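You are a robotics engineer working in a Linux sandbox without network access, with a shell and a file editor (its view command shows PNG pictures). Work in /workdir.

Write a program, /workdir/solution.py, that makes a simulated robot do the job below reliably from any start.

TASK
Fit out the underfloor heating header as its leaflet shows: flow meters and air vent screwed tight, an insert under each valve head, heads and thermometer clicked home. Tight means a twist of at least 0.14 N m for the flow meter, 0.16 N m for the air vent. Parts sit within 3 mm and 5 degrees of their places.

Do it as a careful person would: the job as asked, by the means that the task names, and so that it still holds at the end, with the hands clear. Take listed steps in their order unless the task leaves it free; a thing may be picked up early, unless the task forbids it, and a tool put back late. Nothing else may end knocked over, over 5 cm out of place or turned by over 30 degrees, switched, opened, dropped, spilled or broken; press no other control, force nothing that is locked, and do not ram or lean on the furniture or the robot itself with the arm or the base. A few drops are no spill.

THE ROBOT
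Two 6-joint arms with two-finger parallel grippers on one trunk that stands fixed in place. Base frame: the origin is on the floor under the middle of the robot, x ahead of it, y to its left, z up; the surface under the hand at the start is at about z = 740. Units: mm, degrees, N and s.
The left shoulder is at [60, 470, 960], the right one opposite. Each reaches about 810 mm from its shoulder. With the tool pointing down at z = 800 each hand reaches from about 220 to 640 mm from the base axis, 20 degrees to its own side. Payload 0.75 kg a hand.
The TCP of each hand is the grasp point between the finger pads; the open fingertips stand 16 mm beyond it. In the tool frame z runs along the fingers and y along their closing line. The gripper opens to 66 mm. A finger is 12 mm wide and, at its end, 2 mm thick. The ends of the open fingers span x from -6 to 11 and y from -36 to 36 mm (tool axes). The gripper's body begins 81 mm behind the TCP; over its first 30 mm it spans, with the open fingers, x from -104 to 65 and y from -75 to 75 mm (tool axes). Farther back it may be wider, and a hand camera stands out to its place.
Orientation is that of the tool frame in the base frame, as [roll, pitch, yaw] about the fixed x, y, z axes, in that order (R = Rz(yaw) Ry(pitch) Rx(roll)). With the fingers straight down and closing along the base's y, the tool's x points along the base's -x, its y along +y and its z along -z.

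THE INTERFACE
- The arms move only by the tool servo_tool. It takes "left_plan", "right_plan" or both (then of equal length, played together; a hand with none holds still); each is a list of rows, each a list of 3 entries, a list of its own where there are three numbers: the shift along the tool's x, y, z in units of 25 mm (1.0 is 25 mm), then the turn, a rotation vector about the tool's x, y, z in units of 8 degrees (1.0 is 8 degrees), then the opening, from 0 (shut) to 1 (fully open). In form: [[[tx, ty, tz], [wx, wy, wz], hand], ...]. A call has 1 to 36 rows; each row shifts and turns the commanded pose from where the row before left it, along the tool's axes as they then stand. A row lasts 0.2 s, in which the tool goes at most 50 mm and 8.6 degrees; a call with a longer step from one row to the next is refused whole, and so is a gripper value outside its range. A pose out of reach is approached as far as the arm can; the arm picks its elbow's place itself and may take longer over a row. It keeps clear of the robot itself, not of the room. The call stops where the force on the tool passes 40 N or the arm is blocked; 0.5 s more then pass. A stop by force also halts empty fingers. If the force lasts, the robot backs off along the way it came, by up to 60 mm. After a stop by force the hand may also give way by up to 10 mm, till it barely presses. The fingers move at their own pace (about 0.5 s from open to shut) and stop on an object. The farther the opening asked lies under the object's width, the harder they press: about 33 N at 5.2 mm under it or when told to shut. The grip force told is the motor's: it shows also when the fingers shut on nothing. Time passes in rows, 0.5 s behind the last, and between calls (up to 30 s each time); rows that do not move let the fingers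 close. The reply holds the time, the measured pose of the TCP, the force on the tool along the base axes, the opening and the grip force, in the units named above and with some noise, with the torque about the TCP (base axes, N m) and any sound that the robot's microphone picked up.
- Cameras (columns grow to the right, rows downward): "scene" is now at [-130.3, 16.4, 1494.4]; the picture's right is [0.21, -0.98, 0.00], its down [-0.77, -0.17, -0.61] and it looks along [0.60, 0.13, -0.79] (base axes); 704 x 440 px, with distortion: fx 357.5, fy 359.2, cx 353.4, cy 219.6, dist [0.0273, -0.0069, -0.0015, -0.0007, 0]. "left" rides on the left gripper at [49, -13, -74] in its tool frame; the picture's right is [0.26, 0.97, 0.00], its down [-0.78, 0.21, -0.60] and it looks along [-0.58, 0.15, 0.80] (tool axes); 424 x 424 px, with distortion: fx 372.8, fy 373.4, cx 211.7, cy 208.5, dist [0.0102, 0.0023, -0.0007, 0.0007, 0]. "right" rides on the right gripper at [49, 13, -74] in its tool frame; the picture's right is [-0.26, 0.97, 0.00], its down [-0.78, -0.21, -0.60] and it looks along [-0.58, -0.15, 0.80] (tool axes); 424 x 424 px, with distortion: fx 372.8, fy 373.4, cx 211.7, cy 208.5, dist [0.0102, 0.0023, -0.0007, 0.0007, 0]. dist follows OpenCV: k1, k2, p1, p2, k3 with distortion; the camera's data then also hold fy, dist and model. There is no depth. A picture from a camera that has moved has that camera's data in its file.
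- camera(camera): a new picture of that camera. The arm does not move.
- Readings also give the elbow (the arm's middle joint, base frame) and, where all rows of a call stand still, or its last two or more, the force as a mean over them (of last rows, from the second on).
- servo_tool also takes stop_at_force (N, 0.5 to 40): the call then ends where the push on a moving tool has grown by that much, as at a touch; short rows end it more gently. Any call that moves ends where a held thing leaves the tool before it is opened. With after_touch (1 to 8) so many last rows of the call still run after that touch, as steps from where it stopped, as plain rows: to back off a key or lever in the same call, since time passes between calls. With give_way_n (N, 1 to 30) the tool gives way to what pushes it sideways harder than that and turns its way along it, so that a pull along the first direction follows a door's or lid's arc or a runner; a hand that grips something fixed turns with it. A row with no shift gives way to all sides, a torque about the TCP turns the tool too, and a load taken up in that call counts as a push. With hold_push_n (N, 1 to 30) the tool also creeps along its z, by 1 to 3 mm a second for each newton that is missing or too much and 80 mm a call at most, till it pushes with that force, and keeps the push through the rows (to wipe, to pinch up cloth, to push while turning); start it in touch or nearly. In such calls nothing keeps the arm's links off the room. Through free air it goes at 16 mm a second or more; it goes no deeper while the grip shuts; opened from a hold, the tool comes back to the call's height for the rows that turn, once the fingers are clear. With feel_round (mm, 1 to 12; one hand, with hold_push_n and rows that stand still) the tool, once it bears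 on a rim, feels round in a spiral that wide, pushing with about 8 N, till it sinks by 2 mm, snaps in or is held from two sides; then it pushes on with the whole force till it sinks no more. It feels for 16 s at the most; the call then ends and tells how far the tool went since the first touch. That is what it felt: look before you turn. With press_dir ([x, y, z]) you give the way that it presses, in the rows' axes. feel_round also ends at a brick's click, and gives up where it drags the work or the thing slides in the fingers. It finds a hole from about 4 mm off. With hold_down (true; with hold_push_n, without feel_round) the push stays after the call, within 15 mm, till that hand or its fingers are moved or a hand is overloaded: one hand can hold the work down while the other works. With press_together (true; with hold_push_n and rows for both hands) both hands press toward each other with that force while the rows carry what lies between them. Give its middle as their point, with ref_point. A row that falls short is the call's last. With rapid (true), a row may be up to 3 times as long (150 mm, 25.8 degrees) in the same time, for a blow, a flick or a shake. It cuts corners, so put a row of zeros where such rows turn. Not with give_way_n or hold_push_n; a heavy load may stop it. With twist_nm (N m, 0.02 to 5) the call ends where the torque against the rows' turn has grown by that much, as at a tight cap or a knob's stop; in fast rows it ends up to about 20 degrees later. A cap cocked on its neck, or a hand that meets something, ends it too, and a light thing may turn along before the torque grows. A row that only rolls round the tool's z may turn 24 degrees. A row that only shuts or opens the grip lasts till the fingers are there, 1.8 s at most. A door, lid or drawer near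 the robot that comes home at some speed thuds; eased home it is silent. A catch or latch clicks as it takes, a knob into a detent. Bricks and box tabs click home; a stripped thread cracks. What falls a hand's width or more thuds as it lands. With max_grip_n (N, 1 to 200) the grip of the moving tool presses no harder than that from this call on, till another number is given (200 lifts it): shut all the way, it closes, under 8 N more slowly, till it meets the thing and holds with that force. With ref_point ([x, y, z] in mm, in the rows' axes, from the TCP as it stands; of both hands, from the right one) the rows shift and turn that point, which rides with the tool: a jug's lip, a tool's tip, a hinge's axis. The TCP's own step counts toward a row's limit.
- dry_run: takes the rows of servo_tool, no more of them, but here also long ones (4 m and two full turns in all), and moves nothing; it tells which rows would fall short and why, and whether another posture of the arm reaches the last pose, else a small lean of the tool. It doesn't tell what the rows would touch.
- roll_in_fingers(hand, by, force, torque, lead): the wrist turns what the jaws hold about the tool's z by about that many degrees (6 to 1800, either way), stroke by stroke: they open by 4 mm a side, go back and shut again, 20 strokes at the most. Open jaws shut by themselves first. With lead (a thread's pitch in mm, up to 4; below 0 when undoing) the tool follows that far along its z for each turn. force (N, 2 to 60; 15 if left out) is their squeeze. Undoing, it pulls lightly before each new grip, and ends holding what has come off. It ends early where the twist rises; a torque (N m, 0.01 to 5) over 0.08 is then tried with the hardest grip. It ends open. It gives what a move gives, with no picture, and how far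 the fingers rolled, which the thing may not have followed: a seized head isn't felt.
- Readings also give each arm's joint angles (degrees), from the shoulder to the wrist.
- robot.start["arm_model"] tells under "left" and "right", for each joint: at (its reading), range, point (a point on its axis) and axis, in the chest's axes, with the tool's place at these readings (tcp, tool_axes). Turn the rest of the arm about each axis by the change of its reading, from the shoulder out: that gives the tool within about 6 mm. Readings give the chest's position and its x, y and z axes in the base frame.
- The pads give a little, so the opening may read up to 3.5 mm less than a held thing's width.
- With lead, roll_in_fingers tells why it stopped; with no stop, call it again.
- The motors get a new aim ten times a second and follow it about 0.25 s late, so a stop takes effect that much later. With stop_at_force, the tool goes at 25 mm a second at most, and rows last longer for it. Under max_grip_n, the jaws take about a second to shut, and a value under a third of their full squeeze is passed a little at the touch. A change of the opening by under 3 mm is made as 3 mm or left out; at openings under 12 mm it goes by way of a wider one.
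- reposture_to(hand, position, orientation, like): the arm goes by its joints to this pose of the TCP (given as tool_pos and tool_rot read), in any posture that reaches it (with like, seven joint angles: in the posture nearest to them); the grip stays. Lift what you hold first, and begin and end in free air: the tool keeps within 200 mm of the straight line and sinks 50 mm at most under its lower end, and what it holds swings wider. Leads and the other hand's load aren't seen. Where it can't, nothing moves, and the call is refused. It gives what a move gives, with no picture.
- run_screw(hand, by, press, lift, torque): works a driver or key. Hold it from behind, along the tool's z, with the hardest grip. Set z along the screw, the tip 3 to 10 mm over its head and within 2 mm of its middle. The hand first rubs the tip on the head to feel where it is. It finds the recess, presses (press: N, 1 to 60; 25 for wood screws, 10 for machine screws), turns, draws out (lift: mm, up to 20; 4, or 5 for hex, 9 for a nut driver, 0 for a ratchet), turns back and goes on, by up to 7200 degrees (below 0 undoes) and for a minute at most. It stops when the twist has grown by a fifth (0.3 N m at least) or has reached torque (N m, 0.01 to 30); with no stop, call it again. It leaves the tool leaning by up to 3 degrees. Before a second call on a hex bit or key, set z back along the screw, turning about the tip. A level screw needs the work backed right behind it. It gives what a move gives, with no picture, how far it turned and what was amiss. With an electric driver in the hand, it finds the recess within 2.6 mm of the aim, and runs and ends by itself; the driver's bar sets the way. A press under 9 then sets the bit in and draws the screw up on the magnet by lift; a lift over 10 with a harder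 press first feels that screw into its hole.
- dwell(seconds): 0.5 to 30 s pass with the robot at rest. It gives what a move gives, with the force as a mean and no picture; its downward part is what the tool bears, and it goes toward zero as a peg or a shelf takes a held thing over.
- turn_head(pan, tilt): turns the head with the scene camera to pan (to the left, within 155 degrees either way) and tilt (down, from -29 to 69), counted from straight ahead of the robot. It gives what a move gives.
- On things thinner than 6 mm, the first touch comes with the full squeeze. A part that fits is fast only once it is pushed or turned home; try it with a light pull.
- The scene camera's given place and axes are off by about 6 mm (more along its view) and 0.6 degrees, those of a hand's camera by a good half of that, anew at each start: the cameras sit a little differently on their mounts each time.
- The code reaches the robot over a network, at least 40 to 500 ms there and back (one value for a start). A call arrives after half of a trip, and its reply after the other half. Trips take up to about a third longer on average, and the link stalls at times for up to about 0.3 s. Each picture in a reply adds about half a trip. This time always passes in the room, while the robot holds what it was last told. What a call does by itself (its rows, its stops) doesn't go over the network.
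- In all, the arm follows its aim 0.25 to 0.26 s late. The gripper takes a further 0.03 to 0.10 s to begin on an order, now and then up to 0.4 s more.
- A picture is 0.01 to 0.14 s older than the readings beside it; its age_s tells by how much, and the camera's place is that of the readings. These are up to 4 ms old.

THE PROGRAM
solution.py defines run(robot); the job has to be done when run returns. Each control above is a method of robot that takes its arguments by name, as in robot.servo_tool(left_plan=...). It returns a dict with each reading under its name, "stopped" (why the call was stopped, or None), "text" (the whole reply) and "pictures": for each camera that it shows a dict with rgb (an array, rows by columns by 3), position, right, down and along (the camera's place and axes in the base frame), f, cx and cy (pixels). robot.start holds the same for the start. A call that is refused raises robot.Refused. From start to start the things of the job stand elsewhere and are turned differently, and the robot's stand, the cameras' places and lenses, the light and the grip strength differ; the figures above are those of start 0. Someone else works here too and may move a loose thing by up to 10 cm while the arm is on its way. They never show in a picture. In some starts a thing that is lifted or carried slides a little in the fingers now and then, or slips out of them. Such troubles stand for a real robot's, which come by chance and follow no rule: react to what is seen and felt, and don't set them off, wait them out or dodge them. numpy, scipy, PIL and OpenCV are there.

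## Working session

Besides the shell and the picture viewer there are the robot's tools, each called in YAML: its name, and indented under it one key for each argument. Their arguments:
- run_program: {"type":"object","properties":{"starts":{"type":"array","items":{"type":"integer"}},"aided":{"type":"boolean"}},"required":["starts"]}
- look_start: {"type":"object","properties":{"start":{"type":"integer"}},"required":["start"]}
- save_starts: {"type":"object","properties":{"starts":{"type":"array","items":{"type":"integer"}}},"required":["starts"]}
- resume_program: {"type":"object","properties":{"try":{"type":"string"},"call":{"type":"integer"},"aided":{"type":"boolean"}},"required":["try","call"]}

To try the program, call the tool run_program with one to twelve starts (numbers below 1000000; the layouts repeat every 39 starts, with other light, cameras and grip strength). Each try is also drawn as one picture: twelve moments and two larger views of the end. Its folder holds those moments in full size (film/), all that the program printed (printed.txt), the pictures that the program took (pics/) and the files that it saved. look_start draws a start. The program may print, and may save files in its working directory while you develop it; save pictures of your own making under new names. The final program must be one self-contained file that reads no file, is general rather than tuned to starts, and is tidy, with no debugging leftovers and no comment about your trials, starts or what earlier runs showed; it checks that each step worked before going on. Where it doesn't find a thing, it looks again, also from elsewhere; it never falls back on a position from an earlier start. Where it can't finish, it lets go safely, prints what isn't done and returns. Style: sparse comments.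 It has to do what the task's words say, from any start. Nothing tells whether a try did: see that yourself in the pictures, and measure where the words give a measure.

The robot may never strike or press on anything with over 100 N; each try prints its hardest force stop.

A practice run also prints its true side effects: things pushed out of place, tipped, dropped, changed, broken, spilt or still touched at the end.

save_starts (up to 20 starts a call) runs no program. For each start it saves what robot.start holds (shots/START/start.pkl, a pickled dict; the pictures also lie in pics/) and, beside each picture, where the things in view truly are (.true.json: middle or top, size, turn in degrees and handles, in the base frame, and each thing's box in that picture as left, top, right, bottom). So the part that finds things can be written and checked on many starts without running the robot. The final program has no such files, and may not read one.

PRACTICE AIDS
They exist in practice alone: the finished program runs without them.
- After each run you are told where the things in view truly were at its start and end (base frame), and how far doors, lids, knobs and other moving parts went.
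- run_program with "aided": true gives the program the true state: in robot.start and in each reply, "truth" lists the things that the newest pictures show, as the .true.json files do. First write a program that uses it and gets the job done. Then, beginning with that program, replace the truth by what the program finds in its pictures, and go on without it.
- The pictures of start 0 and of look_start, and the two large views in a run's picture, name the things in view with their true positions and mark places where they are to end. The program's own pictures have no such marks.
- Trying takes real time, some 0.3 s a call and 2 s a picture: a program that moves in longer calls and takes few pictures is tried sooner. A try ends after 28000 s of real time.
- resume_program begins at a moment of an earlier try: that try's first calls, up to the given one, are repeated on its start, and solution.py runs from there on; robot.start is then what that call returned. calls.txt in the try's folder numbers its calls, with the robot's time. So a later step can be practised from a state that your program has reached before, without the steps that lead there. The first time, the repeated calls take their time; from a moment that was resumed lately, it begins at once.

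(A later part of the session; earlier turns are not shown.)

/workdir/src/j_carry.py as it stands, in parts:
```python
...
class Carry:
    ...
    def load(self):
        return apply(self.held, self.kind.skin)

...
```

run_program:
  starts: [4,5,6,7,8,10,11,12,13,14,16,29]
  aided: true

```text
start 4: the program ran to its end; ended at 92 s after 28 calls; force stops 2, the hardest at 40 N; side effects: none; picture: runs/028_start4/film.png
truly, at the start (base frame, mm): valve insert middle [577.0, 309.0, 758.0], turned -144.0 degrees; valve insert middle [376.0, -26.0, 758.0], turned 19.0 degrees; valve insert middle [324.0, 86.0, 758.0], turned -104.0 degrees; flow meter middle [312.0, 323.0, 753.0], turned 97.0 degrees; valve head middle [383.0, -154.0, 760.0], turned 6.0 degrees; flow meter middle [320.0, 169.0, 753.0], turned -21.0 degrees; valve head middle [479.0, -169.0, 760.0], turned -108.0 degrees; flow meter middle [616.0, 486.0, 753.0], turned 102.0 degrees; valve head middle [514.0, -266.0, 760.0], turned -90.0 degrees; air vent middle [621.0, -242.0, 756.0], turned 128.0 degrees; thermometer middle [630.0, -151.0, 755.0], turned 88.0 degrees; drilled block middle [557.0, -135.0, 751.0], turned -90.0 degrees; drilled block middle [477.0, 388.0, 750.0], turned -90.0 degrees; leaflet middle [721.0, 120.0, 873.0], turned -90.0 degrees
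truly, at the end (base frame, mm): valve insert middle [577.0, 309.0, 758.0], turned -144.0 degrees; valve insert middle [376.0, -26.0, 758.0], turned 19.0 degrees; valve insert middle [324.0, 86.0, 758.0], turned -104.0 degrees; flow meter middle [312.0, 323.0, 753.0], turned 97.0 degrees; valve head middle [383.0, -154.0, 760.0], turned 6.0 degrees; flow meter middle [320.0, 169.0, 753.0], turned -21.0 degrees; valve head middle [479.0, -169.0, 760.0], turned -108.0 degrees; flow meter middle [616.0, 486.0, 753.0], turned 102.0 degrees; air vent middle [621.0, -242.0, 756.0], turned 128.0 degrees; thermometer middle [630.0, -151.0, 755.0], turned 88.0 degrees; drilled block middle [557.0, -135.0, 751.0], turned -90.0 degrees; leaflet middle [721.0, 120.0, 873.0], turned -90.0 degrees; drilled block middle [477.0, 388.0, 750.0], turned -90.0 degrees; small flush button middle [402.0, 640.0, 752.0], turned -90.0 degrees; large flush button middle [477.0, 640.0, 752.0], turned -90.0 degrees; blue push rod middle [567.0, 646.0, 781.0], turned -90.0 degrees
^^^^^^^^^^^^^^^^^^^^^^
  File "solution.py", line 2283, in body
    if not resumed: job.prepare()
                    ~~~~~~~~~~~^^
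  File "solution.py", line 1903, in prepare
    self.site.calibrate()
    ~~~~~~~~~~~~~~~~~~~^^
  File "solution.py", line 1604, in calibrate
    self.go(arm, q)
    ~~~~~~~^^^^^^^^
  File "solution.py", line 1577, in go
    arm.travel(q, self.obstacles(but), load, pace)
    ~~~~~~~~~~^^^^^^^^^^^^^^^^^^^^^^^^^^^^^^^^^^^^
  File "solution.py", line 961, in travel
    raise Trouble("the arm was stopped on its way")
<run_path>.Trouble: the arm was stopped on its way

start 5: the program ran to its end; ended at 2716 s after 1068 calls; force stops 0; side effects: none; picture: runs/028_start5/film.png
truly, at the start (base frame, mm): valve insert middle [580.0, 273.0, 758.0], turned 108.0 degrees; valve insert middle [298.0, 23.0, 758.0], turned 145.0 degrees; valve insert middle [310.0, -48.0, 758.0], turned -115.0 degrees; flow meter middle [632.0, 196.0, 753.0], turned 65.0 degrees; valve head middle [611.0, -341.0, 760.0], turned -62.0 degrees; flow meter middle [354.0, 41.0, 753.0], turned -102.0 degrees; valve head middle [451.0, -481.0, 760.0], turned -11.0 degrees; flow meter middle [310.0, 229.0, 753.0], turned 59.0 degrees; valve head middle [607.0, -426.0, 760.0], turned -11.0 degrees; air vent middle [372.0, -329.0, 756.0], turned 59.0 degrees; thermometer middle [297.0, -118.0, 755.0], turned 7.0 degrees; drilled block middle [427.0, 188.0, 750.0], turned -90.0 degrees; leaflet middle [671.0, -80.0, 873.0], turned -90.0 degrees; drilled block middle [507.0, -335.0, 751.0], turned -90.0 degrees; red tray middle [412.0, -630.0, 752.0], turned -90.0 degrees
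truly, at the end (base frame, mm): valve insert middle [415.0, -50.0, 822.0], turned 47.0 degrees; valve insert middle [415.0, 5.0, 822.0], turned -36.0 degrees; flow meter middle [499.0, 5.0, 844.0], turned 125.0 degrees; valve head middle [415.0, -105.0, 837.0], turned -51.0 degrees; flow meter middle [499.0, -50.0, 844.0], turned 46.0 degrees; valve head middle [415.0, 5.0, 837.0], turned -168.0 degrees; flow meter middle [499.0, -105.0, 844.0], turned 143.0 degrees; valve head middle [415.0, -50.0, 837.0], turned -102.0 degrees; air vent middle [499.0, -175.0, 844.0], turned -159.0 degrees; thermometer middle [415.0, -175.0, 821.0], turned -91.0 degrees; small flush button middle [352.0, 440.0, 752.0], turned -90.0 degrees; large flush button middle [427.0, 440.0, 752.0], turned -90.0 degrees; button bezel middle [347.0, 551.0, 746.0], turned -90.0 degrees; blue push rod middle [517.0, 446.0, 781.0], turned -90.0 degrees; green push rod middle [517.0, 492.0, 781.0], turned -90.0 degrees; bridge leg middle [517.0, 538.0, 808.0], turned -90.0 degrees
truly, parts that move: bench vice screw bar turns from 0 (shut) to 200 (open) degrees: 0 at the start, 0 to 0 on the way, 0 at the end; bench vice jaw slides from 0 (shut) to 80 (open) mm: 0 at the start, 0 to 0 on the way, 0 at the end; press tool jaw turns from 0 (shut) to 85 (open) degrees: -0 at the start, -0 to -0 on the way, -0 at the end
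The header is fitted out.

start 6: the program ran to its end; ended at 2590 s after 1083 calls; force stops 3, the hardest at 40 N; side effects: none; picture: runs/028_start6/film.png
truly, at the start (base frame, mm): valve insert middle [585.0, 192.0, 758.0], turned 45.0 degrees; valve insert middle [315.0, 82.0, 758.0], turned 52.0 degrees; valve insert middle [378.0, 100.0, 758.0], turned -71.0 degrees; flow meter middle [620.0, 354.0, 753.0], turned 163.0 degrees; valve head middle [476.0, -367.0, 760.0], turned -69.0 degrees; flow meter middle [364.0, 223.0, 753.0], turned -107.0 degrees; valve head middle [366.0, -211.0, 760.0], turned 147.0 degrees; flow meter middle [325.0, 320.0, 753.0], turned 92.0 degrees; valve head middle [366.0, 7.0, 760.0], turned -172.0 degrees; air vent middle [464.0, -214.0, 756.0], turned -120.0 degrees; thermometer middle [642.0, -253.0, 755.0], turned -80.0 degrees; drilled block middle [477.0, 288.0, 750.0], turned -90.0 degrees; drilled block middle [557.0, -235.0, 751.0], turned -90.0 degrees; leaflet middle [721.0, 20.0, 873.0], turned -90.0 degrees
truly, at the end (base frame, mm): valve insert middle [465.0, 49.0, 822.0], turned 126.0 degrees; valve insert middle [465.0, 105.0, 822.0], turned -67.0 degrees; flow meter middle [549.0, 105.0, 844.0], turned 99.0 degrees; valve head middle [465.0, 50.0, 837.0], turned -107.0 degrees; flow meter middle [549.0, 50.0, 844.0], turned 152.0 degrees; valve head middle [465.0, 105.0, 837.0], turned -103.0 degrees; flow meter middle [549.0, -5.0, 844.0], turned 158.0 degrees; valve head middle [465.0, -5.0, 837.0], turned -6.0 degrees; air vent middle [549.0, -75.0, 844.0], turned -104.0 degrees; thermometer middle [465.0, -75.0, 821.0], turned -90.0 degrees; small flush button middle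 [402.0, 540.0, 752.0], turned -90.0 degrees; drilled block middle [477.0, 288.0, 750.0], turned -90.0 degrees; red tray middle [462.0, -530.0, 752.0], turned -90.0 degrees; large flush button middle [477.0, 540.0, 752.0], turned -90.0 degrees; button bezel middle [397.0, 651.0, 746.0], turned -90.0 degrees; black bridge middle [482.0, 645.0, 748.0], turned -90.0 degrees
The header is fitted out.

start 7: the program ran to its end; ended at 2656 s after 1144 calls; force stops 2, the hardest at 40 N; side effects: none; picture: runs/028_start7/film.png
truly, at the start (base frame, mm): valve insert middle [368.0, 314.0, 758.0], turned -56.0 degrees; valve insert middle [366.0, -28.0, 758.0], turned 145.0 degrees; valve insert middle [582.0, 187.0, 758.0], turned -104.0 degrees; flow meter middle [325.0, 173.0, 753.0], turned 91.0 degrees; valve head middle [310.0, -55.0, 760.0], turned 96.0 degrees; flow meter middle [462.0, 299.0, 753.0], turned -8.0 degrees; valve head middle [395.0, -417.0, 760.0], turned 138.0 degrees; flow meter middle [351.0, 249.0, 753.0], turned 168.0 degrees; valve head middle [422.0, -322.0, 760.0], turned 47.0 degrees; air vent middle [366.0, -201.0, 756.0], turned -151.0 degrees; thermometer middle [542.0, -498.0, 755.0], turned 8.0 degrees; drilled block middle [557.0, -335.0, 751.0], turned -90.0 degrees; drilled block middle [477.0, 188.0, 750.0], turned -90.0 degrees; red tray middle [462.0, -630.0, 752.0], turned -90.0 degrees; leaflet middle [721.0, -80.0, 873.0], turned -90.0 degrees
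truly, at the end (base frame, mm): valve insert middle [465.0, -105.0, 822.0], turned 54.0 degrees; valve insert middle [465.0, -50.0, 822.0], turned -154.0 degrees; valve insert middle [465.0, 4.0, 822.0], turned -106.0 degrees; flow meter middle [549.0, -105.0, 844.0], turned 139.0 degrees; valve head middle [465.0, 5.0, 837.0], turned -99.0 degrees; flow meter middle [549.0, -50.0, 844.0], turned 120.0 degrees; valve head middle [465.0, -105.0, 837.0], turned -108.0 degrees; flow meter middle [549.0, 5.0, 844.0], turned 62.0 degrees; valve head middle [465.0, -50.0, 837.0], turned -108.0 degrees; air vent middle [549.0, -175.0, 844.0], turned -153.0 degrees; thermometer middle [465.0, -175.0, 821.0], turned -89.0 degrees; small flush button middle [402.0, 440.0, 752.0], turned -90.0 degrees; large flush button middle [477.0, 440.0, 752.0], turned -90.0 degrees; button bezel middle [397.0, 551.0, 746.0], turned -90.0 degrees; black bridge middle [482.0, 545.0, 748.0], turned -90.0 degrees; blue push rod middle [567.0, 446.0, 781.0], turned -90.0 degrees
truly, parts that move: bench vice screw bar turns from 0 (shut) to 200 (open) degrees: 0 at the start, 0 to 0 on the way, 0 at the end
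air vent 1: the air vent is not in the hand
The header is fitted out.

start 8: the program ran to its end; ended at 2575 s after 1071 calls; force stops 3, the hardest at 40 N; side effects: none; picture: runs/028_start8/film.png
truly, at the start (base frame, mm): valve insert middle [319.0, 44.0, 758.0], turned 120.0 degrees; valve insert middle [389.0, 138.0, 758.0], turned 104.0 degrees; valve insert middle [316.0, 277.0, 758.0], turned -33.0 degrees; flow meter middle [389.0, 44.0, 752.0], turned -122.0 degrees; valve head middle [463.0, -385.0, 760.0], turned 97.0 degrees; flow meter middle [366.0, 201.0, 753.0], turned -2.0 degrees; valve head middle [347.0, -254.0, 760.0], turned -19.0 degrees; flow meter middle [384.0, -90.0, 753.0], turned 76.0 degrees; valve head middle [364.0, -333.0, 760.0], turned -154.0 degrees; air vent middle [316.0, -42.0, 756.0], turned 40.0 degrees; thermometer middle [546.0, -198.0, 755.0], turned 101.0 degrees; drilled block middle [477.0, 238.0, 750.0], turned -90.0 degrees; red tray middle [462.0, -580.0, 752.0], turned -90.0 degrees; drilled block middle [557.0, -285.0, 751.0], turned -90.0 degrees; leaflet middle [721.0, -30.0, 873.0], turned -90.0 degrees
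truly, at the end (base frame, mm): valve insert middle [465.0, -55.0, 822.0], turned 36.0 degrees; valve insert middle [465.0, 0.0, 822.0], turned 87.0 degrees; valve insert middle [465.0, 54.0, 822.0], turned 6.0 degrees; flow meter middle [549.0, -55.0, 844.0], turned 45.0 degrees; valve head middle [465.0, 55.0, 837.0], turned -105.0 degrees; flow meter middle [549.0, 0.0, 844.0], turned 111.0 degrees; valve head middle [465.0, -55.0, 837.0], turned -121.0 degrees; flow meter middle [549.0, 55.0, 844.0], turned 131.0 degrees; valve head middle [465.0, 0.0, 837.0], turned -110.0 degrees; air vent middle [549.0, -125.0, 844.0], turned -150.0 degrees; thermometer middle [465.0, -125.0, 821.0], turned -91.0 degrees; small flush button middle [402.0, 490.0, 752.0], turned -90.0 degrees; large flush button middle [477.0, 490.0, 752.0], turned -90.0 degrees; button bezel middle [397.0, 601.0, 746.0], turned -90.0 degrees; drilled block middle [477.0, 238.0, 750.0], turned -90.0 degrees; red tray middle [462.0, -580.0, 752.0], turned -90.0 degrees
truly, parts that move: element tester range dial turns from 0 (shut) to 150 (open) degrees: 0 at the start, 0 to 0 on the way, 0 at the end
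The header is fitted out.

start 10: the program ran to its end; ended at 3837 s after 1547 calls; force stops 6, the hardest at 40 N; side effects: none; picture: runs/028_start10/film.png
truly, at the start (base frame, mm): valve insert middle [596.0, 243.0, 758.0], turned 46.0 degrees; valve insert middle [575.0, 361.0, 758.0], turned -108.0 degrees; valve insert middle [378.0, 85.0, 758.0], turned -16.0 degrees; flow meter middle [329.0, 310.0, 753.0], turned 156.0 degrees; valve head middle [299.0, -30.0, 760.0], turned -139.0 degrees; flow meter middle [571.0, 155.0, 753.0], turned 19.0 degrees; valve head middle [478.0, -252.0, 760.0], turned -177.0 degrees; flow meter middle [385.0, -12.0, 753.0], turned 148.0 degrees; valve head middle [432.0, -353.0, 760.0], turned 108.0 degrees; air vent middle [354.0, -120.0, 756.0], turned 159.0 degrees; thermometer middle [315.0, -147.0, 755.0], turned 44.0 degrees; drilled block middle [557.0, -285.0, 751.0], turned -90.0 degrees; drilled block middle [477.0, 238.0, 750.0], turned -90.0 degrees; red tray middle [462.0, -580.0, 752.0], turned -90.0 degrees; leaflet middle [721.0, -30.0, 873.0], turned -90.0 degrees
truly, at the end (base frame, mm): flow meter middle [549.0, 0.0, 844.0], turned -165.0 degrees; valve head middle [465.0, -55.0, 837.0], turned -164.0 degrees; flow meter middle [549.0, 55.0, 844.0], turned -156.0 degrees; valve head middle [465.0, 0.0, 837.0], turned -101.0 degrees; flow meter middle [549.0, -55.0, 844.0], turned 112.0 degrees; valve head middle [465.0, 55.0, 837.0], turned -160.0 degrees; air vent middle [549.0, -125.0, 844.0], turned 83.0 degrees; thermometer middle [465.0, -125.0, 821.0], turned -90.0 degrees; small flush button middle [402.0, 490.0, 752.0], turned -90.0 degrees; large flush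 button middle [477.0, 490.0, 752.0], turned -90.0 degrees; button bezel middle [397.0, 601.0, 746.0], turned -90.0 degrees; drilled block middle [477.0, 238.0, 750.0], turned -90.0 degrees; red tray middle [462.0, -580.0, 752.0], turned -90.0 degrees; blue push rod middle [567.0, 496.0, 781.0], turned -90.0 degrees; black bridge middle [482.0, 595.0, 748.0], turned -90.0 degrees; green push rod middle [567.0, 542.0, 781.0], turned -90.0 degrees
truly, parts that move: bench vice screw bar turns from 0 (shut) to 200 (open) degrees: 0 at the start, 0 to 0 on the way, 0 at the end
air vent 1: the air vent does not screw down
air vent 1: the air vent does not screw down
valve insert 1: the valve insert is not seen in its port
The header is fitted out.

start 11: the program ran to its end; ended at 2618 s after 1158 calls; force stops 12, the hardest at 40 N; side effects: none; picture: runs/028_start11/film.png
truly, at the start (base frame, mm): valve insert middle [371.0, 5.0, 758.0], turned -173.0 degrees; valve insert middle [321.0, 24.0, 758.0], turned 43.0 degrees; valve insert middle [593.0, 178.0, 758.0], turned -174.0 degrees; flow meter middle [541.0, 90.0, 753.0], turned 7.0 degrees; valve head middle [418.0, -444.0, 760.0], turned 9.0 degrees; flow meter middle [391.0, 106.0, 753.0], turned 92.0 degrees; valve head middle [329.0, -75.0, 760.0], turned -13.0 degrees; flow meter middle [318.0, 261.0, 753.0], turned 103.0 degrees; valve head middle [421.0, -301.0, 760.0], turned 93.0 degrees; air vent middle [397.0, -203.0, 756.0], turned 95.0 degrees; thermometer middle [464.0, -379.0, 755.0], turned 4.0 degrees; drilled block middle [557.0, -335.0, 751.0], turned -90.0 degrees; drilled block middle [477.0, 188.0, 750.0], turned -90.0 degrees
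truly, at the end (base frame, mm): valve insert middle [465.0, -50.0, 822.0], turned 125.0 degrees; valve insert middle [465.0, -105.0, 822.0], turned 55.0 degrees; valve insert middle [465.0, 5.0, 822.0], turned 98.0 degrees; flow meter middle [549.0, 5.0, 844.0], turned 164.0 degrees; valve head middle [465.0, -51.0, 838.0], turned -97.0 degrees; flow meter middle [549.0, -50.0, 844.0], turned 111.0 degrees; valve head middle [465.0, -105.0, 837.0], turned -147.0 degrees; flow meter middle [549.0, -105.0, 844.0], turned 40.0 degrees; valve head middle [465.0, 5.0, 837.0], turned -173.0 degrees; air vent middle [549.0, -175.0, 844.0], turned 157.0 degrees; thermometer middle [465.0, -175.0, 821.0], turned -91.0 degrees; small flush button middle [402.0, 440.0, 752.0], turned -90.0 degrees; large flush button middle [477.0, 440.0, 752.0], turned -90.0 degrees; button bezel middle [397.0, 551.0, 746.0], turned -90.0 degrees; black bridge middle [482.0, 545.0, 748.0], turned -90.0 degrees; blue push rod middle [567.0, 446.0, 781.0], turned -90.0 degrees
truly, parts that move: bench vice screw bar turns from 0 (shut) to 200 (open) degrees: 0 at the start, 0 to 0 on the way, 0 at the end
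The header is fitted out.

start 12: the program ran to its end; ended at 2567 s after 1110 calls; force stops 2, the hardest at 40 N; side effects: none; picture: runs/028_start12/film.png
truly, at the start (base frame, mm): valve insert middle [464.0, 145.0, 758.0], turned -25.0 degrees; valve insert middle [352.0, -37.0, 758.0], turned 52.0 degrees; valve insert middle [593.0, 235.0, 758.0], turned -5.0 degrees; flow meter middle [343.0, 157.0, 753.0], turned 140.0 degrees; valve head middle [702.0, -289.0, 760.0], turned -158.0 degrees; flow meter middle [422.0, 360.0, 753.0], turned -161.0 degrees; valve head middle [410.0, -283.0, 760.0], turned 145.0 degrees; flow meter middle [344.0, 92.0, 753.0], turned 165.0 degrees; valve head middle [485.0, -297.0, 760.0], turned -91.0 degrees; air vent middle [491.0, -411.0, 756.0], turned -134.0 degrees; thermometer middle [321.0, -388.0, 755.0], turned 112.0 degrees; drilled block middle [477.0, 238.0, 750.0], turned -90.0 degrees; drilled block middle [557.0, -285.0, 751.0], turned -90.0 degrees; red tray middle [462.0, -580.0, 752.0], turned -90.0 degrees; leaflet middle [721.0, -30.0, 873.0], turned -90.0 degrees
truly, at the end (base frame, mm): valve insert middle [465.0, 54.0, 822.0], turned 14.0 degrees; valve insert middle [465.0, -55.0, 822.0], turned -42.0 degrees; valve insert middle [465.0, -1.0, 822.0], turned -2.0 degrees; flow meter middle [549.0, 0.0, 844.0], turned 120.0 degrees; valve head middle [465.0, 0.0, 837.0], turned -120.0 degrees; flow meter middle [549.0, -55.0, 844.0], turned 111.0 degrees; valve head middle [465.0, -55.0, 837.0], turned -108.0 degrees; flow meter middle [549.0, 55.0, 844.0], turned 104.0 degrees; valve head middle [465.0, 55.0, 837.0], turned -177.0 degrees; air vent middle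 [549.0, -125.0, 844.0], turned -160.0 degrees; thermometer middle [465.0, -125.0, 821.0], turned -90.0 degrees; small flush button middle [402.0, 490.0, 752.0], turned -90.0 degrees; large flush button middle [477.0, 490.0, 752.0], turned -90.0 degrees; button bezel middle [397.0, 601.0, 746.0], turned -90.0 degrees; drilled block middle [477.0, 238.0, 750.0], turned -90.0 degrees; red tray middle [462.0, -580.0, 752.0], turned -90.0 degrees
truly, parts that move: bench vice screw bar turns from 0 (shut) to 200 (open) degrees: 0 at the start, 0 to 0 on the way, 0 at the end; press tool jaw turns from 0 (shut) to 85 (open) degrees: -0 at the start, -0 to -0 on the way, -0 at the end; bench vice jaw slides from 0 (shut) to 80 (open) mm: 0 at the start, 0 to 0 on the way, 0 at the end
air vent 1: the air vent is not in the hand
The header is fitted out.

start 13: the program ran to its end; ended at 2395 s after 1103 calls; force stops 2, the hardest at 40 N; side effects: none; picture: runs/028_start13/film.png
truly, at the start (base frame, mm): valve insert middle [384.0, 280.0, 758.0], turned 147.0 degrees; valve insert middle [489.0, 184.0, 758.0], turned -13.0 degrees; valve insert middle [343.0, 162.0, 758.0], turned 68.0 degrees; flow meter middle [381.0, 383.0, 753.0], turned -132.0 degrees; valve head middle [352.0, -176.0, 760.0], turned -134.0 degrees; flow meter middle [567.0, 266.0, 753.0], turned -103.0 degrees; valve head middle [375.0, -351.0, 760.0], turned 114.0 degrees; flow meter middle [593.0, 354.0, 753.0], turned 20.0 degrees; valve head middle [342.0, 69.0, 760.0], turned 42.0 degrees; air vent middle [357.0, -54.0, 756.0], turned 17.0 degrees; thermometer middle [638.0, -312.0, 755.0], turned 131.0 degrees; drilled block middle [477.0, 288.0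, 750.0], turned -90.0 degrees; drilled block middle [557.0, -235.0, 751.0], turned -90.0 degrees; leaflet middle [721.0, 20.0, 873.0], turned -90.0 degrees
truly, at the end (base frame, mm): valve insert middle [465.0, 50.0, 822.0], turned 84.0 degrees; valve insert middle [465.0, 104.0, 822.0], turned 11.0 degrees; valve insert middle [464.0, -5.0, 822.0], turned 167.0 degrees; flow meter middle [549.0, -5.0, 844.0], turned 116.0 degrees; valve head middle [465.0, -5.0, 837.0], turned -105.0 degrees; flow meter middle [549.0, 50.0, 844.0], turned -176.0 degrees; valve head middle [465.0, 105.0, 837.0], turned -104.0 degrees; flow meter middle [549.0, 105.0, 844.0], turned 74.0 degrees; valve head middle [465.0, 50.0, 837.0], turned -99.0 degrees; air vent middle [549.0, -75.0, 844.0], turned -108.0 degrees; thermometer middle [465.0, -75.0, 821.0], turned -90.0 degrees; small flush button middle [402.0, 540.0, 752.0], turned -90.0 degrees; red tray middle [462.0, -530.0, 752.0], turned -90.0 degrees; drilled block middle [477.0, 288.0, 750.0], turned -90.0 degrees; large flush button middle [477.0, 540.0, 752.0], turned -90.0 degrees; button bezel middle [397.0, 651.0, 746.0], turned -90.0 degrees
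truly, parts that move: element tester range dial turns from 0 (shut) to 150 (open) degrees: 0 at the start, 0 to 0 on the way, 0 at the end; bench vice screw bar turns from 0 (shut) to 200 (open) degrees: 0 at the start, 0 to 0 on the way, 0 at the end; bench vice jaw slides from 0 (shut) to 80 (open) mm: 0 at the start, 0 to 0 on the way, 0 at the end
The header is fitted out.

start 14: the program ran to its end; ended at 2608 s after 1086 calls; force stops 3, the hardest at 40 N; side effects: none; picture: runs/028_start14/film.png
truly, at the start (base frame, mm): valve insert middle [389.0, 222.0, 758.0], turned -155.0 degrees; valve insert middle [588.0, 262.0, 758.0], turned 180.0 degrees; valve insert middle [321.0, 34.0, 758.0], turned 52.0 degrees; flow meter middle [318.0, 187.0, 753.0], turned -54.0 degrees; valve head middle [642.0, -250.0, 760.0], turned -74.0 degrees; flow meter middle [407.0, 110.0, 756.0], turned 147.0 degrees; valve head middle [327.0, -105.0, 760.0], turned 135.0 degrees; flow meter middle [339.0, 315.0, 753.0], turned 122.0 degrees; valve head middle [666.0, -336.0, 760.0], turned 27.0 degrees; air vent middle [353.0, -244.0, 756.0], turned 72.0 degrees; thermometer middle [436.0, -177.0, 755.0], turned -161.0 degrees; drilled block middle [557.0, -235.0, 751.0], turned -90.0 degrees; red tray middle [462.0, -530.0, 752.0], turned -90.0 degrees; drilled block middle [477.0, 288.0, 750.0], turned -90.0 degrees
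truly, at the end (base frame, mm): valve insert middle [465.0, 106.0, 822.0], turned 102.0 degrees; valve insert middle [465.0, 50.0, 822.0], turned 132.0 degrees; flow meter middle [549.0, 50.0, 844.0], turned -158.0 degrees; valve head middle [465.0, -5.0, 837.0], turned -94.0 degrees; flow meter middle [549.0, 105.0, 844.0], turned 60.0 degrees; valve head middle [465.0, 105.0, 837.0], turned -100.0 degrees; flow meter middle [549.0, -5.0, 844.0], turned 102.0 degrees; valve head middle [465.0, 50.0, 837.0], turned -105.0 degrees; air vent middle [549.0, -75.0, 844.0], turned -171.0 degrees; thermometer middle [465.0, -75.0, 821.0], turned -90.0 degrees; small flush button middle [402.0, 540.0, 752.0], turned -90.0 degrees; red tray middle [462.0, -530.0, 752.0], turned -90.0 degrees; drilled block middle [477.0, 288.0, 750.0], turned -90.0 degrees; large flush button middle [477.0, 540.0, 752.0], turned -90.0 degrees; button bezel middle [397.0, 651.0, 746.0], turned -90.0 degrees; drilled block middle [557.0, -235.0, 751.0], turned -90.0 degrees
truly, parts that move: bench vice screw bar turns from 0 (shut) to 200 (open) degrees: 0 at the start, 0 to 0 on the way, 0 at the end; bench vice jaw slides from 0 (shut) to 80 (open) mm: 0 at the start, 0 to 0 on the way, 0 at the end
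The header is fitted out.

start 16: the program ran to its end; ended at 2469 s after 1118 calls; force stops 1, the hardest at 40 N; side effects: none; picture: runs/028_start16/film.png
truly, at the start (base frame, mm): valve insert middle [646.0, 313.0, 758.0], turned 20.0 degrees; valve insert middle [349.0, 143.0, 758.0], turned -14.0 degrees; valve insert middle [386.0, 290.0, 758.0], turned 40.0 degrees; flow meter middle [566.0, 224.0, 753.0], turned -133.0 degrees; valve head middle [456.0, -303.0, 760.0], turned 131.0 degrees; flow meter middle [376.0, 393.0, 753.0], turned 111.0 degrees; valve head middle [365.0, -169.0, 760.0], turned -18.0 degrees; flow meter middle [336.0, 208.0, 753.0], turned 124.0 degrees; valve head middle [390.0, 77.0, 760.0], turned -45.0 degrees; air vent middle [329.0, -20.0, 756.0], turned -43.0 degrees; thermometer middle [657.0, -243.0, 755.0], turned 39.0 degrees; drilled block middle [477.0, 288.0, 750.0], turned -90.0 degrees; drilled block middle [557.0, -235.0, 751.0], turned -90.0 degrees; leaflet middle [721.0, 20.0, 873.0], turned -90.0 degrees
truly, at the end (base frame, mm): flow meter middle [549.0, 105.0, 844.0], turned 108.0 degrees; valve head middle [465.0, 105.0, 837.0], turned -128.0 degrees; flow meter middle [549.0, -5.0, 844.0], turned 131.0 degrees; valve head middle [465.0, 50.0, 837.0], turned -100.0 degrees; flow meter middle [549.0, 50.0, 844.0], turned 111.0 degrees; valve head middle [465.0, -5.0, 837.0], turned 107.0 degrees; air vent middle [549.0, -75.0, 844.0], turned 144.0 degrees; thermometer middle [465.0, -75.0, 821.0], turned -90.0 degrees; small flush button middle [402.0, 540.0, 752.0], turned -90.0 degrees; drilled block middle [477.0, 288.0, 750.0], turned -90.0 degrees; red tray middle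 [462.0, -530.0, 752.0], turned -90.0 degrees; large flush button middle [477.0, 540.0, 752.0], turned -90.0 degrees; button bezel middle [397.0, 651.0, 746.0], turned -90.0 degrees; black bridge middle [482.0, 645.0, 748.0], turned -90.0 degrees; drilled block middle [557.0, -235.0, 751.0], turned -90.0 degrees; bridge leg middle [567.0, 638.0, 808.0], turned -90.0 degrees
truly, parts that move: bench vice screw bar turns from 0 (shut) to 200 (open) degrees: 0 at the start, 0 to 0 on the way, 0 at the end; bench vice jaw slides from 0 (shut) to 80 (open) mm: 0 at the start, 0 to 0 on the way, 0 at the end; press tool jaw turns from 0 (shut) to 85 (open) degrees: -0 at the start, -0 to -0 on the way, -0 at the end; element tester range dial turns from 0 (shut) to 150 (open) degrees: 0 at the start, 0 to 0 on the way, 0 at the end
thermometer 1: the thermometer is not seen in its port
The header is fitted out.

start 29: the program ran to its end; ended at 2980 s after 1336 calls; force stops 17, the hardest at 40 N; side effects: none; picture: runs/028_start29/film.png
truly, at the start (base frame, mm): valve insert middle [698.0, 213.0, 758.0], turned 4.0 degrees; valve insert middle [509.0, -7.0, 758.0], turned -125.0 degrees; valve insert middle [575.0, 363.0, 758.0], turned -69.0 degrees; flow meter middle [692.0, 285.0, 753.0], turned -163.0 degrees; valve head middle [556.0, -210.0, 760.0], turned 81.0 degrees; flow meter middle [413.0, 4.0, 753.0], turned -76.0 degrees; valve head middle [433.0, -108.0, 760.0], turned 172.0 degrees; flow meter middle [504.0, 74.0, 753.0], turned -103.0 degrees; valve head middle [439.0, -195.0, 760.0], turned -24.0 degrees; air vent middle [578.0, -300.0, 756.0], turned -97.0 degrees; thermometer middle [511.0, -285.0, 755.0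], turned -178.0 degrees; drilled block middle [577.0, 238.0, 750.0], turned -90.0 degrees
truly, at the end (base frame, mm): valve insert middle [565.0, 55.0, 822.0], turned 41.0 degrees; valve insert middle [566.0, 0.0, 822.0], turned -93.0 degrees; flow meter middle [649.0, 55.0, 844.0], turned 135.0 degrees; valve head middle [565.0, 0.0, 837.0], turned -128.0 degrees; flow meter middle [649.0, 0.0, 844.0], turned -147.0 degrees; valve head middle [565.0, -55.0, 837.0], turned -129.0 degrees; flow meter middle [649.0, -55.0, 844.0], turned -153.0 degrees; valve head middle [565.0, 55.0, 837.0], turned -119.0 degrees; air vent middle [649.0, -125.0, 844.0], turned -115.0 degrees; thermometer middle [565.0, -125.0, 821.0], turned -91.0 degrees; small flush button middle [502.0, 490.0, 752.0], turned -90.0 degrees; button bezel middle [497.0, 601.0, 746.0], turned -90.0 degrees; large flush button middle [577.0, 490.0, 752.0], turned -90.0 degrees; drilled block middle [577.0, 238.0, 750.0], turned -90.0 degrees; red tray middle [562.0, -580.0, 752.0], turned -90.0 degrees; black bridge middle [582.0, 595.0, 748.0], turned -90.0 degrees
truly, parts that move: element tester range dial turns from 0 (shut) to 150 (open) degrees: 0 at the start, 0 to 0 on the way, 0 at the end
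The header is fitted out.
```

```bash
cd /workdir && export OMP_NUM_THREADS=1 OPENBLAS_NUM_THREADS=1 && cp solution.py tmp/sol_028.py && python3 tmp/sm.py 028_start4 028_start10 028_start7 028_start12 028_start16 | cut -c1-330; tail -30 runs/028_start4/log.txt | head -14
```

```text
028_start4
  18 calibrated left 7 [-0.8 -0.2 0.0 0.8 -0.8 1.4] [513.2 123.9 740.6 0.0 0.0 0.5]
  26 !! stopped in row 5 (right hand): the force on the tool passed its limit at 40 N (the readings are from after the stop); the commanded pose is now 
  28 !! stopped in row 4 (right hand): the force on the tool passed its limit at 40 N (the readings are from after the stop); the commanded pose is now 
  28 END t 91.50 cpu 12.23
028_start10
  19 calibrated left 7 [-0.7 -0.2 0.0 2.3 0.6 -3.2] [505.5 -31.6 740.3 0.0 0.0 0.1]
  38 calibrated right 7 [-1.2 0.2 -0.8 2.4 3.0 5.4] [504.3 -31.5 741.3 0.0 0.0 -0.2]
  1547 END t 3837.10 cpu 166.49
  67 mete2 pk1 pt0 pr1 ps0 st15 0.58 [-0.1 -0.3 0.6] tilt 0.40 rise 0.27 
  178 mete1 pk2 pt1 pr1 ps0 st19 0.45 [-0.4 -0.2 -0.2] tilt 0.23 rise 0.42 247S18 ; 263S4 ; 269S8 ; 289S12 
  335 mete0 pk2 pt1 pr1 ps0 st18 0.46 [-0.3 -0.2 0.1] tilt 0.34 rise 0.36 
  482 vent0 pk2 pt1 pr1 ps0 st45 0.38 [-0.1 -0.4 0.9] tilt 0.10  488 search3; 785 TROUBLE the air vent does not screw down 
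  785 vent0 pk0 pt0 pr0 ps0 st45 0.36 [-0.1 -0.2 0.8] tilt 0.09 rise 0.00 788 search1; 1020 TROUBLE the air vent does not screw down 
  1020 vent0 pk0 pt0 pr0 ps0 st9 0.34 [-0.2 -0.3 0.5] tilt 0.33 rise 0.04 1023 search1
  1074 inse2 pk1 pt0 pr1 ps1 st0 0.38 [0.1 0.1 -0.2] tilt 0.35  1132S19 
  1140 inse1 pk1 pt0 pr1 ps1 st0 0.45 [0.0 -0.0 -0.2] tilt 0.39  1199S3 
  1205 inse0 pk1 pt0 pr1 ps1 st0 0.23 [-0.5 0.9 8.9] tilt 9.49  1246 TROUBLE the valve insert is not seen in its port 
  1246 inse0 pk0 pt0 pr0 ps2 st0 0.28 [-0.0 -0.1 0.3] tilt 1.67  1246 search1
  1297 head0 pk1 pt0 pr1 ps1 st0 0.48 [-0.9 0.2 0.6] tilt 1.08  1350 snap
  1358 head1 pk1 pt0 pr1 ps1 st0 0.58 [-0.5 -0.3 0.2] tilt 0.29  1412 snap
  1420 head2 pk1 pt0 pr1 ps1 st0 0.57 [-0.5 0.4 1.2] tilt 1.09  1474 snap
  1483 ther0 pk1 pt0 pr1 ps1 st0 0.64 [0.3 0.5 -0.5] tilt 0.17 spin 0.25  1538 snap
  true: hea z837 t1 hea z837 t0 hea z837 t0 ins z822 t0 ins z822 t0 ins z822 t0 met z844 t0 met z844 t0 met z844 t0 the z821 t1 y-90 ven z844 t0
028_start7
  21 calibrated left 7 [0.4 0.3 -0.7 -2.4 1.8 -2.3] [506.8 -75.4 741.3 0.0 0.0 0.3]
  41 calibrated right 7 [0.8 -0.4 0.9 -0.7 -2.8 1.7] [507.8 -75.6 739.1 0.0 0.0 0.5]
  1144 END t 2656.30 cpu 134.12
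  67 mete2 pk1 pt0 pr1 ps0 st18 0.54 [-0.0 -0.2 0.1] tilt 0.24 rise 0.26 
  199 mete1 pk1 pt0 pr1 ps0 st31 0.46 [-0.2 0.0 -0.5] tilt 0.12 rise 0.39 310S6 ; 320S14 
  382 mete0 pk2 pt1 pr1 ps0 st18 0.45 [-0.3 -0.1 0.0] tilt 0.10 rise 0.22 
  536 vent0 pk1 pt0 pr0 ps0 st0   549S9 ; 549 TROUBLE the air vent is not in the hand 
  549 vent0 pk1 pt0 pr1 ps0 st18 0.39 [-0.0 -0.2 0.2] tilt 0.34 rise 0.46 550 search3
  683 inse2 pk1 pt0 pr1 ps1 st0 0.45 [0.0 0.2 -0.3] tilt 0.31  
  747 inse1 pk1 pt0 pr1 ps1 st0 0.43 [0.1 0.1 -0.3] tilt 0.42  
  814 inse0 pk1 pt0 pr1 ps1 st0 0.33 [-0.1 0.0 0.2] tilt 0.57  
  876 head0 pk1 pt0 pr1 ps1 st0 0.60 [0.1 -0.1 0.3] tilt 0.87  933 snap
  943 head1 pk1 pt0 pr1 ps1 st0 0.58 [-0.1 -0.2 0.0] tilt 0.61  1001 snap
  1009 head2 pk1 pt0 pr1 ps1 st0 0.54 [-0.3 -0.4 0.1] tilt 0.35  1013 search3; 1074 snap
  1082 ther0 pk1 pt0 pr1 ps1 st0 0.69 [-0.5 0.4 -0.1] tilt 0.11 spin 0.85  1134 snap
  true: hea z837 t0 hea z837 t0 hea z837 t0 ins z822 t0 ins z822 t0 ins z822 t0 met z844 t0 met z844 t0 met z844 t0 the z821 t0 y-89 ven z844 t0
028_start12
  20 calibrated left 7 [-1.0 0.1 -0.1 2.2 -2.7 0.3] [518.6 -30.7 737.8 0.0 0.0 0.2]
  38 calibrated right 7 [-0.1 0.2 0.0 -1.4 -1.0 1.7] [513.5 -34.7 739.1 0.0 0.0 -0.4]
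  1110 END t 2566.80 cpu 168.73
  67 mete2 pk1 pt0 pr1 ps0 st18 0.55 [-0.1 -0.2 0.1] tilt 0.20 rise 0.28 
  194 mete1 pk1 pt0 pr1 ps0 st18 0.45 [-0.2 0.0 -0.2] tilt 0.29 rise 0.39 
  325 mete0 pk1 pt0 pr1 ps0 st21 0.49 [-0.3 -0.1 0.1] tilt 0.16 rise 0.32 
  467 vent0 pk1 pt0 pr0 ps0 st0   481S8 ; 481 TROUBLE the air vent is not in the hand 
  481 vent0 pk1 pt0 pr1 ps0 st15 0.32 [0.1 0.1 -0.4] tilt 0.20 rise 0.23 482 search3
  603 inse2 pk1 pt0 pr1 ps1 st0 0.39 [-0.0 0.1 -0.0] tilt 0.90  666S13 ; 668S3 
  674 inse1 pk1 pt0 pr1 ps1 st0 0.33 [-0.0 -0.0 0.1] tilt 0.28  
  740 inse0 pk1 pt0 pr1 ps2 st0 0.38 [0.1 0.0 0.4] tilt 0.23  
  823 head0 pk1 pt0 pr1 ps1 st0 0.42 [0.1 0.1 -0.0] tilt 0.76  879 snap
  887 head1 pk2 pt1 pr1 ps1 st0 0.56 [-0.2 -0.3 0.3] tilt 0.72  966 snap
  974 head2 pk1 pt0 pr1 ps1 st0 0.57 [-0.2 -0.2 0.4] tilt 0.87  1035 snap
  1044 ther0 pk1 pt0 pr1 ps1 st0 0.62 [0.4 0.7 -0.3] tilt 1.14 spin 0.42  1101 snap
  true: hea z837 t0 hea z837 t0 hea z837 t0 ins z822 t0 ins z822 t0 ins z822 t0 met z844 t0 met z844 t0 met z844 t0 the z821 t1 y-90 ven z844 t0
028_start16
  21 calibrated left 7 [0.3 -0.1 -0.2 -0.4 0.6 -1.4] [504.6 19.2 741.4 0.0 0.0 -0.0]
  38 calibrated right 7 [-0.0 -0.3 -0.1 2.0 -2.2 4.2] [511.0 26.2 741.1 0.0 0.0 0.6]
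  1118 END t 2468.60 cpu 133.23
  64 mete2 pk1 pt0 pr1 ps0 st18 0.57 [0.1 -0.4 -0.1] tilt 0.33 rise 0.34 
  194 mete1 pk1 pt0 pr2 ps0 st15 0.47 [-0.4 -0.1 -0.1] tilt 0.29 rise 0.41 
  322 mete0 pk1 pt0 pr1 ps0 st15 0.46 [-0.5 -0.2 -0.1] tilt 0.08 rise 0.34 
  436 vent0 pk1 pt0 pr1 ps0 st18 0.41 [-0.0 -0.2 0.1] tilt 0.10 rise 0.42 451 slid 0.43 [-3.7 0.1 -2.1 0.1 -0.8 -0.0]
  564 inse2 pk1 pt0 pr1 ps1 st0 0.37 [0.1 0.1 -0.3] tilt 0.87  629S11 
  637 inse1 pk1 pt0 pr1 ps1 st0 0.40 [0.1 -0.1 -0.2] tilt 0.81  642 search3; 651 search12
  748 inse0 pk1 pt0 pr1 ps1 st0 0.26 [0.0 0.0 -0.2] tilt 0.53  
  813 head0 pk1 pt0 pr1 ps1 st0 0.53 [-0.3 0.2 0.3] tilt 0.53  863 snap
  871 head1 pk1 pt0 pr1 ps1 st0 0.61 [-0.4 -0.2 0.1] tilt 0.20  926 snap
  934 head2 pk1 pt0 pr1 ps2 st0 0.54 [-0.2 0.1 0.6] tilt 0.65  990 snap
  1018 ther0 pk1 pt0 pr1 ps0 st3 0.24 [0.3 0.2 8.7] tilt 1.14 spin 32.75  1075 TROUBLE the thermometer is not seen in its port 
  1075 ther0 pk0 pt0 pr0 ps1 st1 0.49 [0.2 0.5 0.0] tilt 0.46 spin 1.20  1078 search1; 1108 snap
  true: hea z837 t0 hea z837 t0 hea z837 t0 ins z822 t0 ins z822 t0 ins z822 t0 met z844 t0 met z844 t0 met z844 t0 the z821 t0 y-90 ven z844 t0
18 calibrated left 7 [-0.8 -0.2 0.0 0.8 -0.8 1.4] [513.2 123.9 740.6 0.0 0.0 0.5]
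26 !! stopped in row 5 (right hand): the force on the tool passed its limit at 40 N (the readings are from after the stop); the commanded pose is now the measured one
28 !! stopped in row 4 (right hand): the force on the tool passed its limit at 40 N (the readings are from after the stop); the commanded pose is now the measured one
28 Traceback (most recent call last):
  File "solution.py", line 2273, in dev_run
    body(undump(open('/workdir/runs/%s/state/%d.pkl'%(cfg['try'],cfg['call']),'rb'),robot) if resumed else Job(robot),resumed)
    ~~~~^^^^^^^^^^^^^^^^^^^^^^^^^^^^^^^^^^^^^^^^^^^^^^^^^^^^^^^^^^^^^^^^^^^^^^^^^^^^^^^^^^^^^^^^^^^^^^^^^^^^^^^^^^^^^^^^^^^^^^
  File "solution.py", line 2283, in body
    if not resumed: job.prepare()
                    ~~~~~~~~~~~^^
  File "solution.py", line 1903, in prepare
    self.site.calibrate()
    ~~~~~~~~~~~~~~~~~~~^^
  File "solution.py", line 1604, in calibrate
```

```bash
cd /workdir && export OMP_NUM_THREADS=1 OPENBLAS_NUM_THREADS=1 && python3 - <<'E'
import pickle,numpy as np
np.set_printoptions(suppress=True,precision=2,linewidth=200)
L=pickle.load(open('runs/028_start4/log.pkl','rb'))
for n,k,a,r in L[17:]:
    if k=='camera': print(n,k); continue
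    print(n,k,len(a.get('right_plan',a.get('left_plan',[]))),r['right_tool_pos'],r['right_tool_rot'],r['right_joint angles'],r['right_ft_force'],r['right_wrist_torque'],r['right_elbow'],r['stopped'])
    if n in(26,28): print(np.array([x[0]+x[1] for x in a['right_plan']])[:8])
E
cat src/f_calib.py
```

```text
18 camera
19 servo_tool 36 [299.6, -400.1, 1019.2] [-180.0, -0.1, 179.9] [16.3, -20.0, 0.0, 118.4, 0.0, 81.8, 16.3] [12.4, 4.5, 5.3] [-0.06, 0.41, -0.05] [14.9, -483.0, 1262.2] None
20 servo_tool 16 [299.6, -400.1, 1019.2] [-180.0, -0.1, 179.9] [16.3, -20.0, 0.0, 118.4, 0.0, 81.8, 16.3] [12.2, 4.5, 5.1] [0.0, 0.41, -0.03] [14.9, -483.0, 1262.2] None
21 servo_tool 35 [511.8, -60.6, 930.1] [-126.1, -35.4, -5.2] [34.6, 29.4, 0.0, 94.3, 94.8, 23.8, 119.5] [-13.2, -10.1, 3.9] [0.06, 0.01, 0.4] [223.9, -356.8, 1192.1] None
22 camera
23 servo_tool 35 [427.3, 102.4, 886.0] [155.5, 10.9, 168.4] [57.5, 60.5, 0.0, 27.9, -0.7, 64.9, 66.8] [-1.3, -3.6, 2.9] [-0.25, 0.27, -0.03] [215.7, -225.0, 1056.1] None
24 camera
25 reposture_to 0 [428.0, 102.2, 887.6] [155.3, 11.0, 168.5] [57.5, 60.5, 0.0, 27.7, -0.8, 65.0, 66.7] [-13.2, -21.2, -5.1] [0.27, -0.21, 0.03] [215.7, -225.0, 1056.1] None
26 servo_tool 24 [422.6, 102.4, 882.6] [156.3, 12.1, 167.7] [58.5, 59.7, 0.0, 29.9, -3.1, 64.1, 68.8] [0.2, 0.8, -0.1] [-0.3, 0.09, -0.02] [211.2, -223.0, 1059.9] stopped in row 5 (right hand): the force on the tool passed its limit at 40 N (the readings are from after the stop); the commanded pose is now the measured one
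[[-0.12  0.26 -0.51 -0.13 -0.07 -0.01]
 [ 0.11 -0.01  0.01  0.05 -0.09  0.02]
 [ 0.11 -0.01  0.    0.05 -0.09  0.02]
 [ 0.11 -0.01  0.    0.05 -0.09  0.02]
 [ 0.11 -0.01 -0.    0.04 -0.09  0.02]
 [ 0.11 -0.01 -0.01  0.04 -0.09  0.01]
 [ 0.11 -0.01 -0.01  0.03 -0.09  0.01]
 [ 0.12 -0.01 -0.02  0.03 -0.1   0.01]]
27 reposture_to 0 [422.8, 102.3, 882.7] [156.3, 12.0, 167.7] [58.4, 59.7, 0.0, 29.9, -3.0, 64.1, 68.8] [-13.0, -20.7, -4.9] [0.35, -0.21, 0.04] [211.2, -223.9, 1060.0] None
28 servo_tool 36 [421.4, 101.8, 878.9] [156.7, 12.3, 167.5] [58.7, 59.6, 0.0, 30.7, -3.7, 63.7, 69.4] [-11.0, -17.5, -4.5] [0.27, -0.3, 0.01] [210.1, -223.0, 1060.2] stopped in row 4 (right hand): the force on the tool passed its limit at 40 N (the readings are from after the stop); the commanded pose is now the measured one
[[-0.11  0.25 -0.47 -0.12 -0.06  0.01]
 [ 0.06 -0.   -0.    0.02 -0.05  0.01]
 [ 0.06 -0.   -0.    0.02 -0.05  0.01]
 [ 0.06 -0.   -0.    0.02 -0.05  0.01]
 [ 0.06 -0.   -0.    0.02 -0.05  0.01]
 [ 0.06 -0.   -0.01  0.02 -0.05  0.01]
 [ 0.06 -0.   -0.01  0.02 -0.05  0.01]
 [ 0.06 -0.   -0.01  0.02 -0.05  0.01]]
# ---------------------------------------------------------------- calibration

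def hand_poses(rng, n, tilts):
    """Random orientations of the tool, tilted from straight down by so many degrees."""
    lean = turn(heading(rng.uniform(0, 360, n)) * rng.uniform(*tilts, n)[:, None])
    return lean @ about(EZ, rng.uniform(0, 360, n)) @ np.diag([-1.0, 1, -1])


def viewpoints(arm, rng, target, distances, tilts, n=1500):
    """Reachable poses that put the target into the free part of the hand camera's picture."""
    R = hand_poses(rng, n, tilts)
    ray = unit(np.c_[rng.uniform(-0.1, 0.1, n), rng.uniform(-0.22, 0.02, n), np.ones(n)])
    seen = apply(arm.mount, ray * rng.uniform(*distances, n)[:, None])
    T = pose(R, target - (R @ seen[..., None])[..., 0])
    q = arm.solve(T)
    ok = (arm.ease(q) > 6) & (np.abs(q[:, 3]) < 110) & (np.abs(q[:, 5]) < 150)
    return T[ok], q[ok]


def tour(start, postures):
    """The postures in an order with little travel."""
    order, left = [start], list(postures)
    while left:
        order.append(left.pop(int(np.argmin([np.abs((q - order[-1]) / PER_ROW).max() for q in left]))))
    return order[1:]


class Calibration:
    """Finds the header's pose, the joints' offsets and the cameras' mounts from views of the header and the fingers."""

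    SPREAD = np.r_[25, 25, 4, 2, np.tile(np.r_[[2.5] * 6, 3, 3, 5, 0.4, 0.4, 0.4], 2)]

    def __init__(self, arms, header):
        self.arms, self.header, self.guess = arms, header, header.T[:3, 3] * [1, 1, 0] + TOP * EZ
        self.x, self.sights, self.tips = np.zeros(28), [[] for _ in arms], [None for _ in arms]

    @staticmethod
    def whiten(information, floor):
        spread = np.linalg.inv(information + 1e-4 * np.eye(6)) + np.diag(np.square(floor))
        return np.linalg.cholesky(np.linalg.inv(spread)).T

    def unpack(self, x):
        own = x[4:].reshape(2, 12)
        mounts = [arm.given_mount @ twist(p[6:]) for arm, p in zip(self.arms, own)]
        return pose(about(EZ, x[3]), self.guess + x[:3]), own[:, :6], mounts

    def misfit(self, x):
        header, offsets, mounts = self.unpack(x)
        out = [x / self.SPREAD]
        for arm, offset, mount, sights, tips in zip(self.arms, offsets, mounts, self.sights, self.tips):
            if tips:
                out.append(tips[1] @ twist_of(inv(mount) @ tips[0]))
            if sights:
                angles, seen, weight = map(np.array, zip(*sights))
                E = inv(arm.chain.forward(angles + offset) @ mount) @ header @ seen
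                out.append((weight @ np.c_[E[:, :3, 3], turn_of(E[:, :3, :3])][..., None]).ravel())
        return np.concatenate(out)

    def solve(self):
        self.x = least_squares(self.misfit, self.x, loss="soft_l1", f_scale=1.5, x_scale=self.SPREAD).x
        self.header.T, offsets, mounts = self.unpack(self.x)
        for arm, offset, mount in zip(self.arms, offsets, mounts):
            arm.offset, arm.mount = offset, mount

    def see_fingers(self, arm, views):
        hand, backdrop = Body(fingers(arm.width, -55)), [Body([box(PAPER, (-900, 900), (-900, 900), (200, 210))])]
        views = [view.moved(arm.given_mount, ()) for view in views]
        limits = dict(spread=(3, 3, 5, 0.4, 0.4, 0.4), pivot=arm.given_mount, near=np.eye(4))
        shifts = grid(span(9, 0.75), span(9, 0.75), span(12, 2)) @ arm.given_mount[:3, :3].T
        acquire(views[0], hand, pose(None, shifts), backdrop, **limits)
        agreement, information = fit(hand, views, backdrop, passes=((4, 2.5), (3, 1.5)), **limits)
        if agreement > 0.3:
            floor = [0.25, 0.25, 0.4, 0.15, 0.15, 0.15]
            self.tips[self.arms.index(arm)] = inv(hand.T) @ arm.given_mount, self.whiten(information / len(views), floor)
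            self.solve()
        return agreement

    def see_header(self, arm, view, others, doubt):
        """Adds a view in which the header may be off by `doubt` degrees."""
        body = Body(HEADER, self.header.T)
        if doubt > 1:
            turns = grid(span(doubt, 0.6), span(doubt, 0.6), span(min(doubt, 6), 2))
            poses = view.T @ pose(turn(turns)) @ inv(view.T) @ body.T
            agreement, information = acquire(view, body, poses, others, spread=(40, 40, 40, 8, 8, 8), pivot=view.T)
        else:
            agreement, information = fit(body, [view], others, (3, 3, 3, 1, 1, 1), ((6, 4), (4, 2.5), (3, 1.5)), view.T)
        if agreement > 0.24:
            sight = arm.angles, inv(body.T) @ view.T, self.whiten(information, [0.2, 0.2, 0.2, 0.06, 0.06, 0.06])
            self.sights[self.arms.index(arm)].append(sight)
            self.solve()
        return agreement

    def best_views(self, arm, rng, bodies, count):
        """Postures that tell most about the offsets."""
        middle = apply(self.header.T, np.array([-10, 30.0 * arm.side, 55]))
        T, q = viewpoints(arm, rng, middle, (190, 300), (0, 65), 2500)
        eyes = (T @ arm.mount)[:, :3, 3]
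        ok = (arm.room(T, bodies, OPEN, cap=60) > 45) & (unit(eyes - middle)[:, 2] > 0.45)
        q = q[ok]
        camera = arm.chain.forward(q) @ arm.mount
        moved = [arm.chain.forward(q + e) @ arm.mount for e in np.eye(6)] + [camera @ twist(e) for e in np.eye(6)]
        moved += [shifted(camera, e) for e in np.eye(3)]
        E = inv(camera) @ np.array(moved)
        A = np.concatenate([E[..., :3, 3] / 0.6, turn_of(E[..., :3, :3].reshape(-1, 3, 3)).reshape(15, -1, 3) / 0.12], -1)
        gains, known, chosen = np.einsum("ank,bnk->nab", A, A), np.diag(1 / np.square([2.5] * 6 + [0.3] * 6 + [20, 20, 3])), []
        for _ in range(min(count, len(q))):
            k = np.linalg.slogdet(known + gains)[1].argmax()
            known, gains[k] = known + gains[k], 0
            chosen.append(q[k])
        return tour(arm.q, chosen)
```

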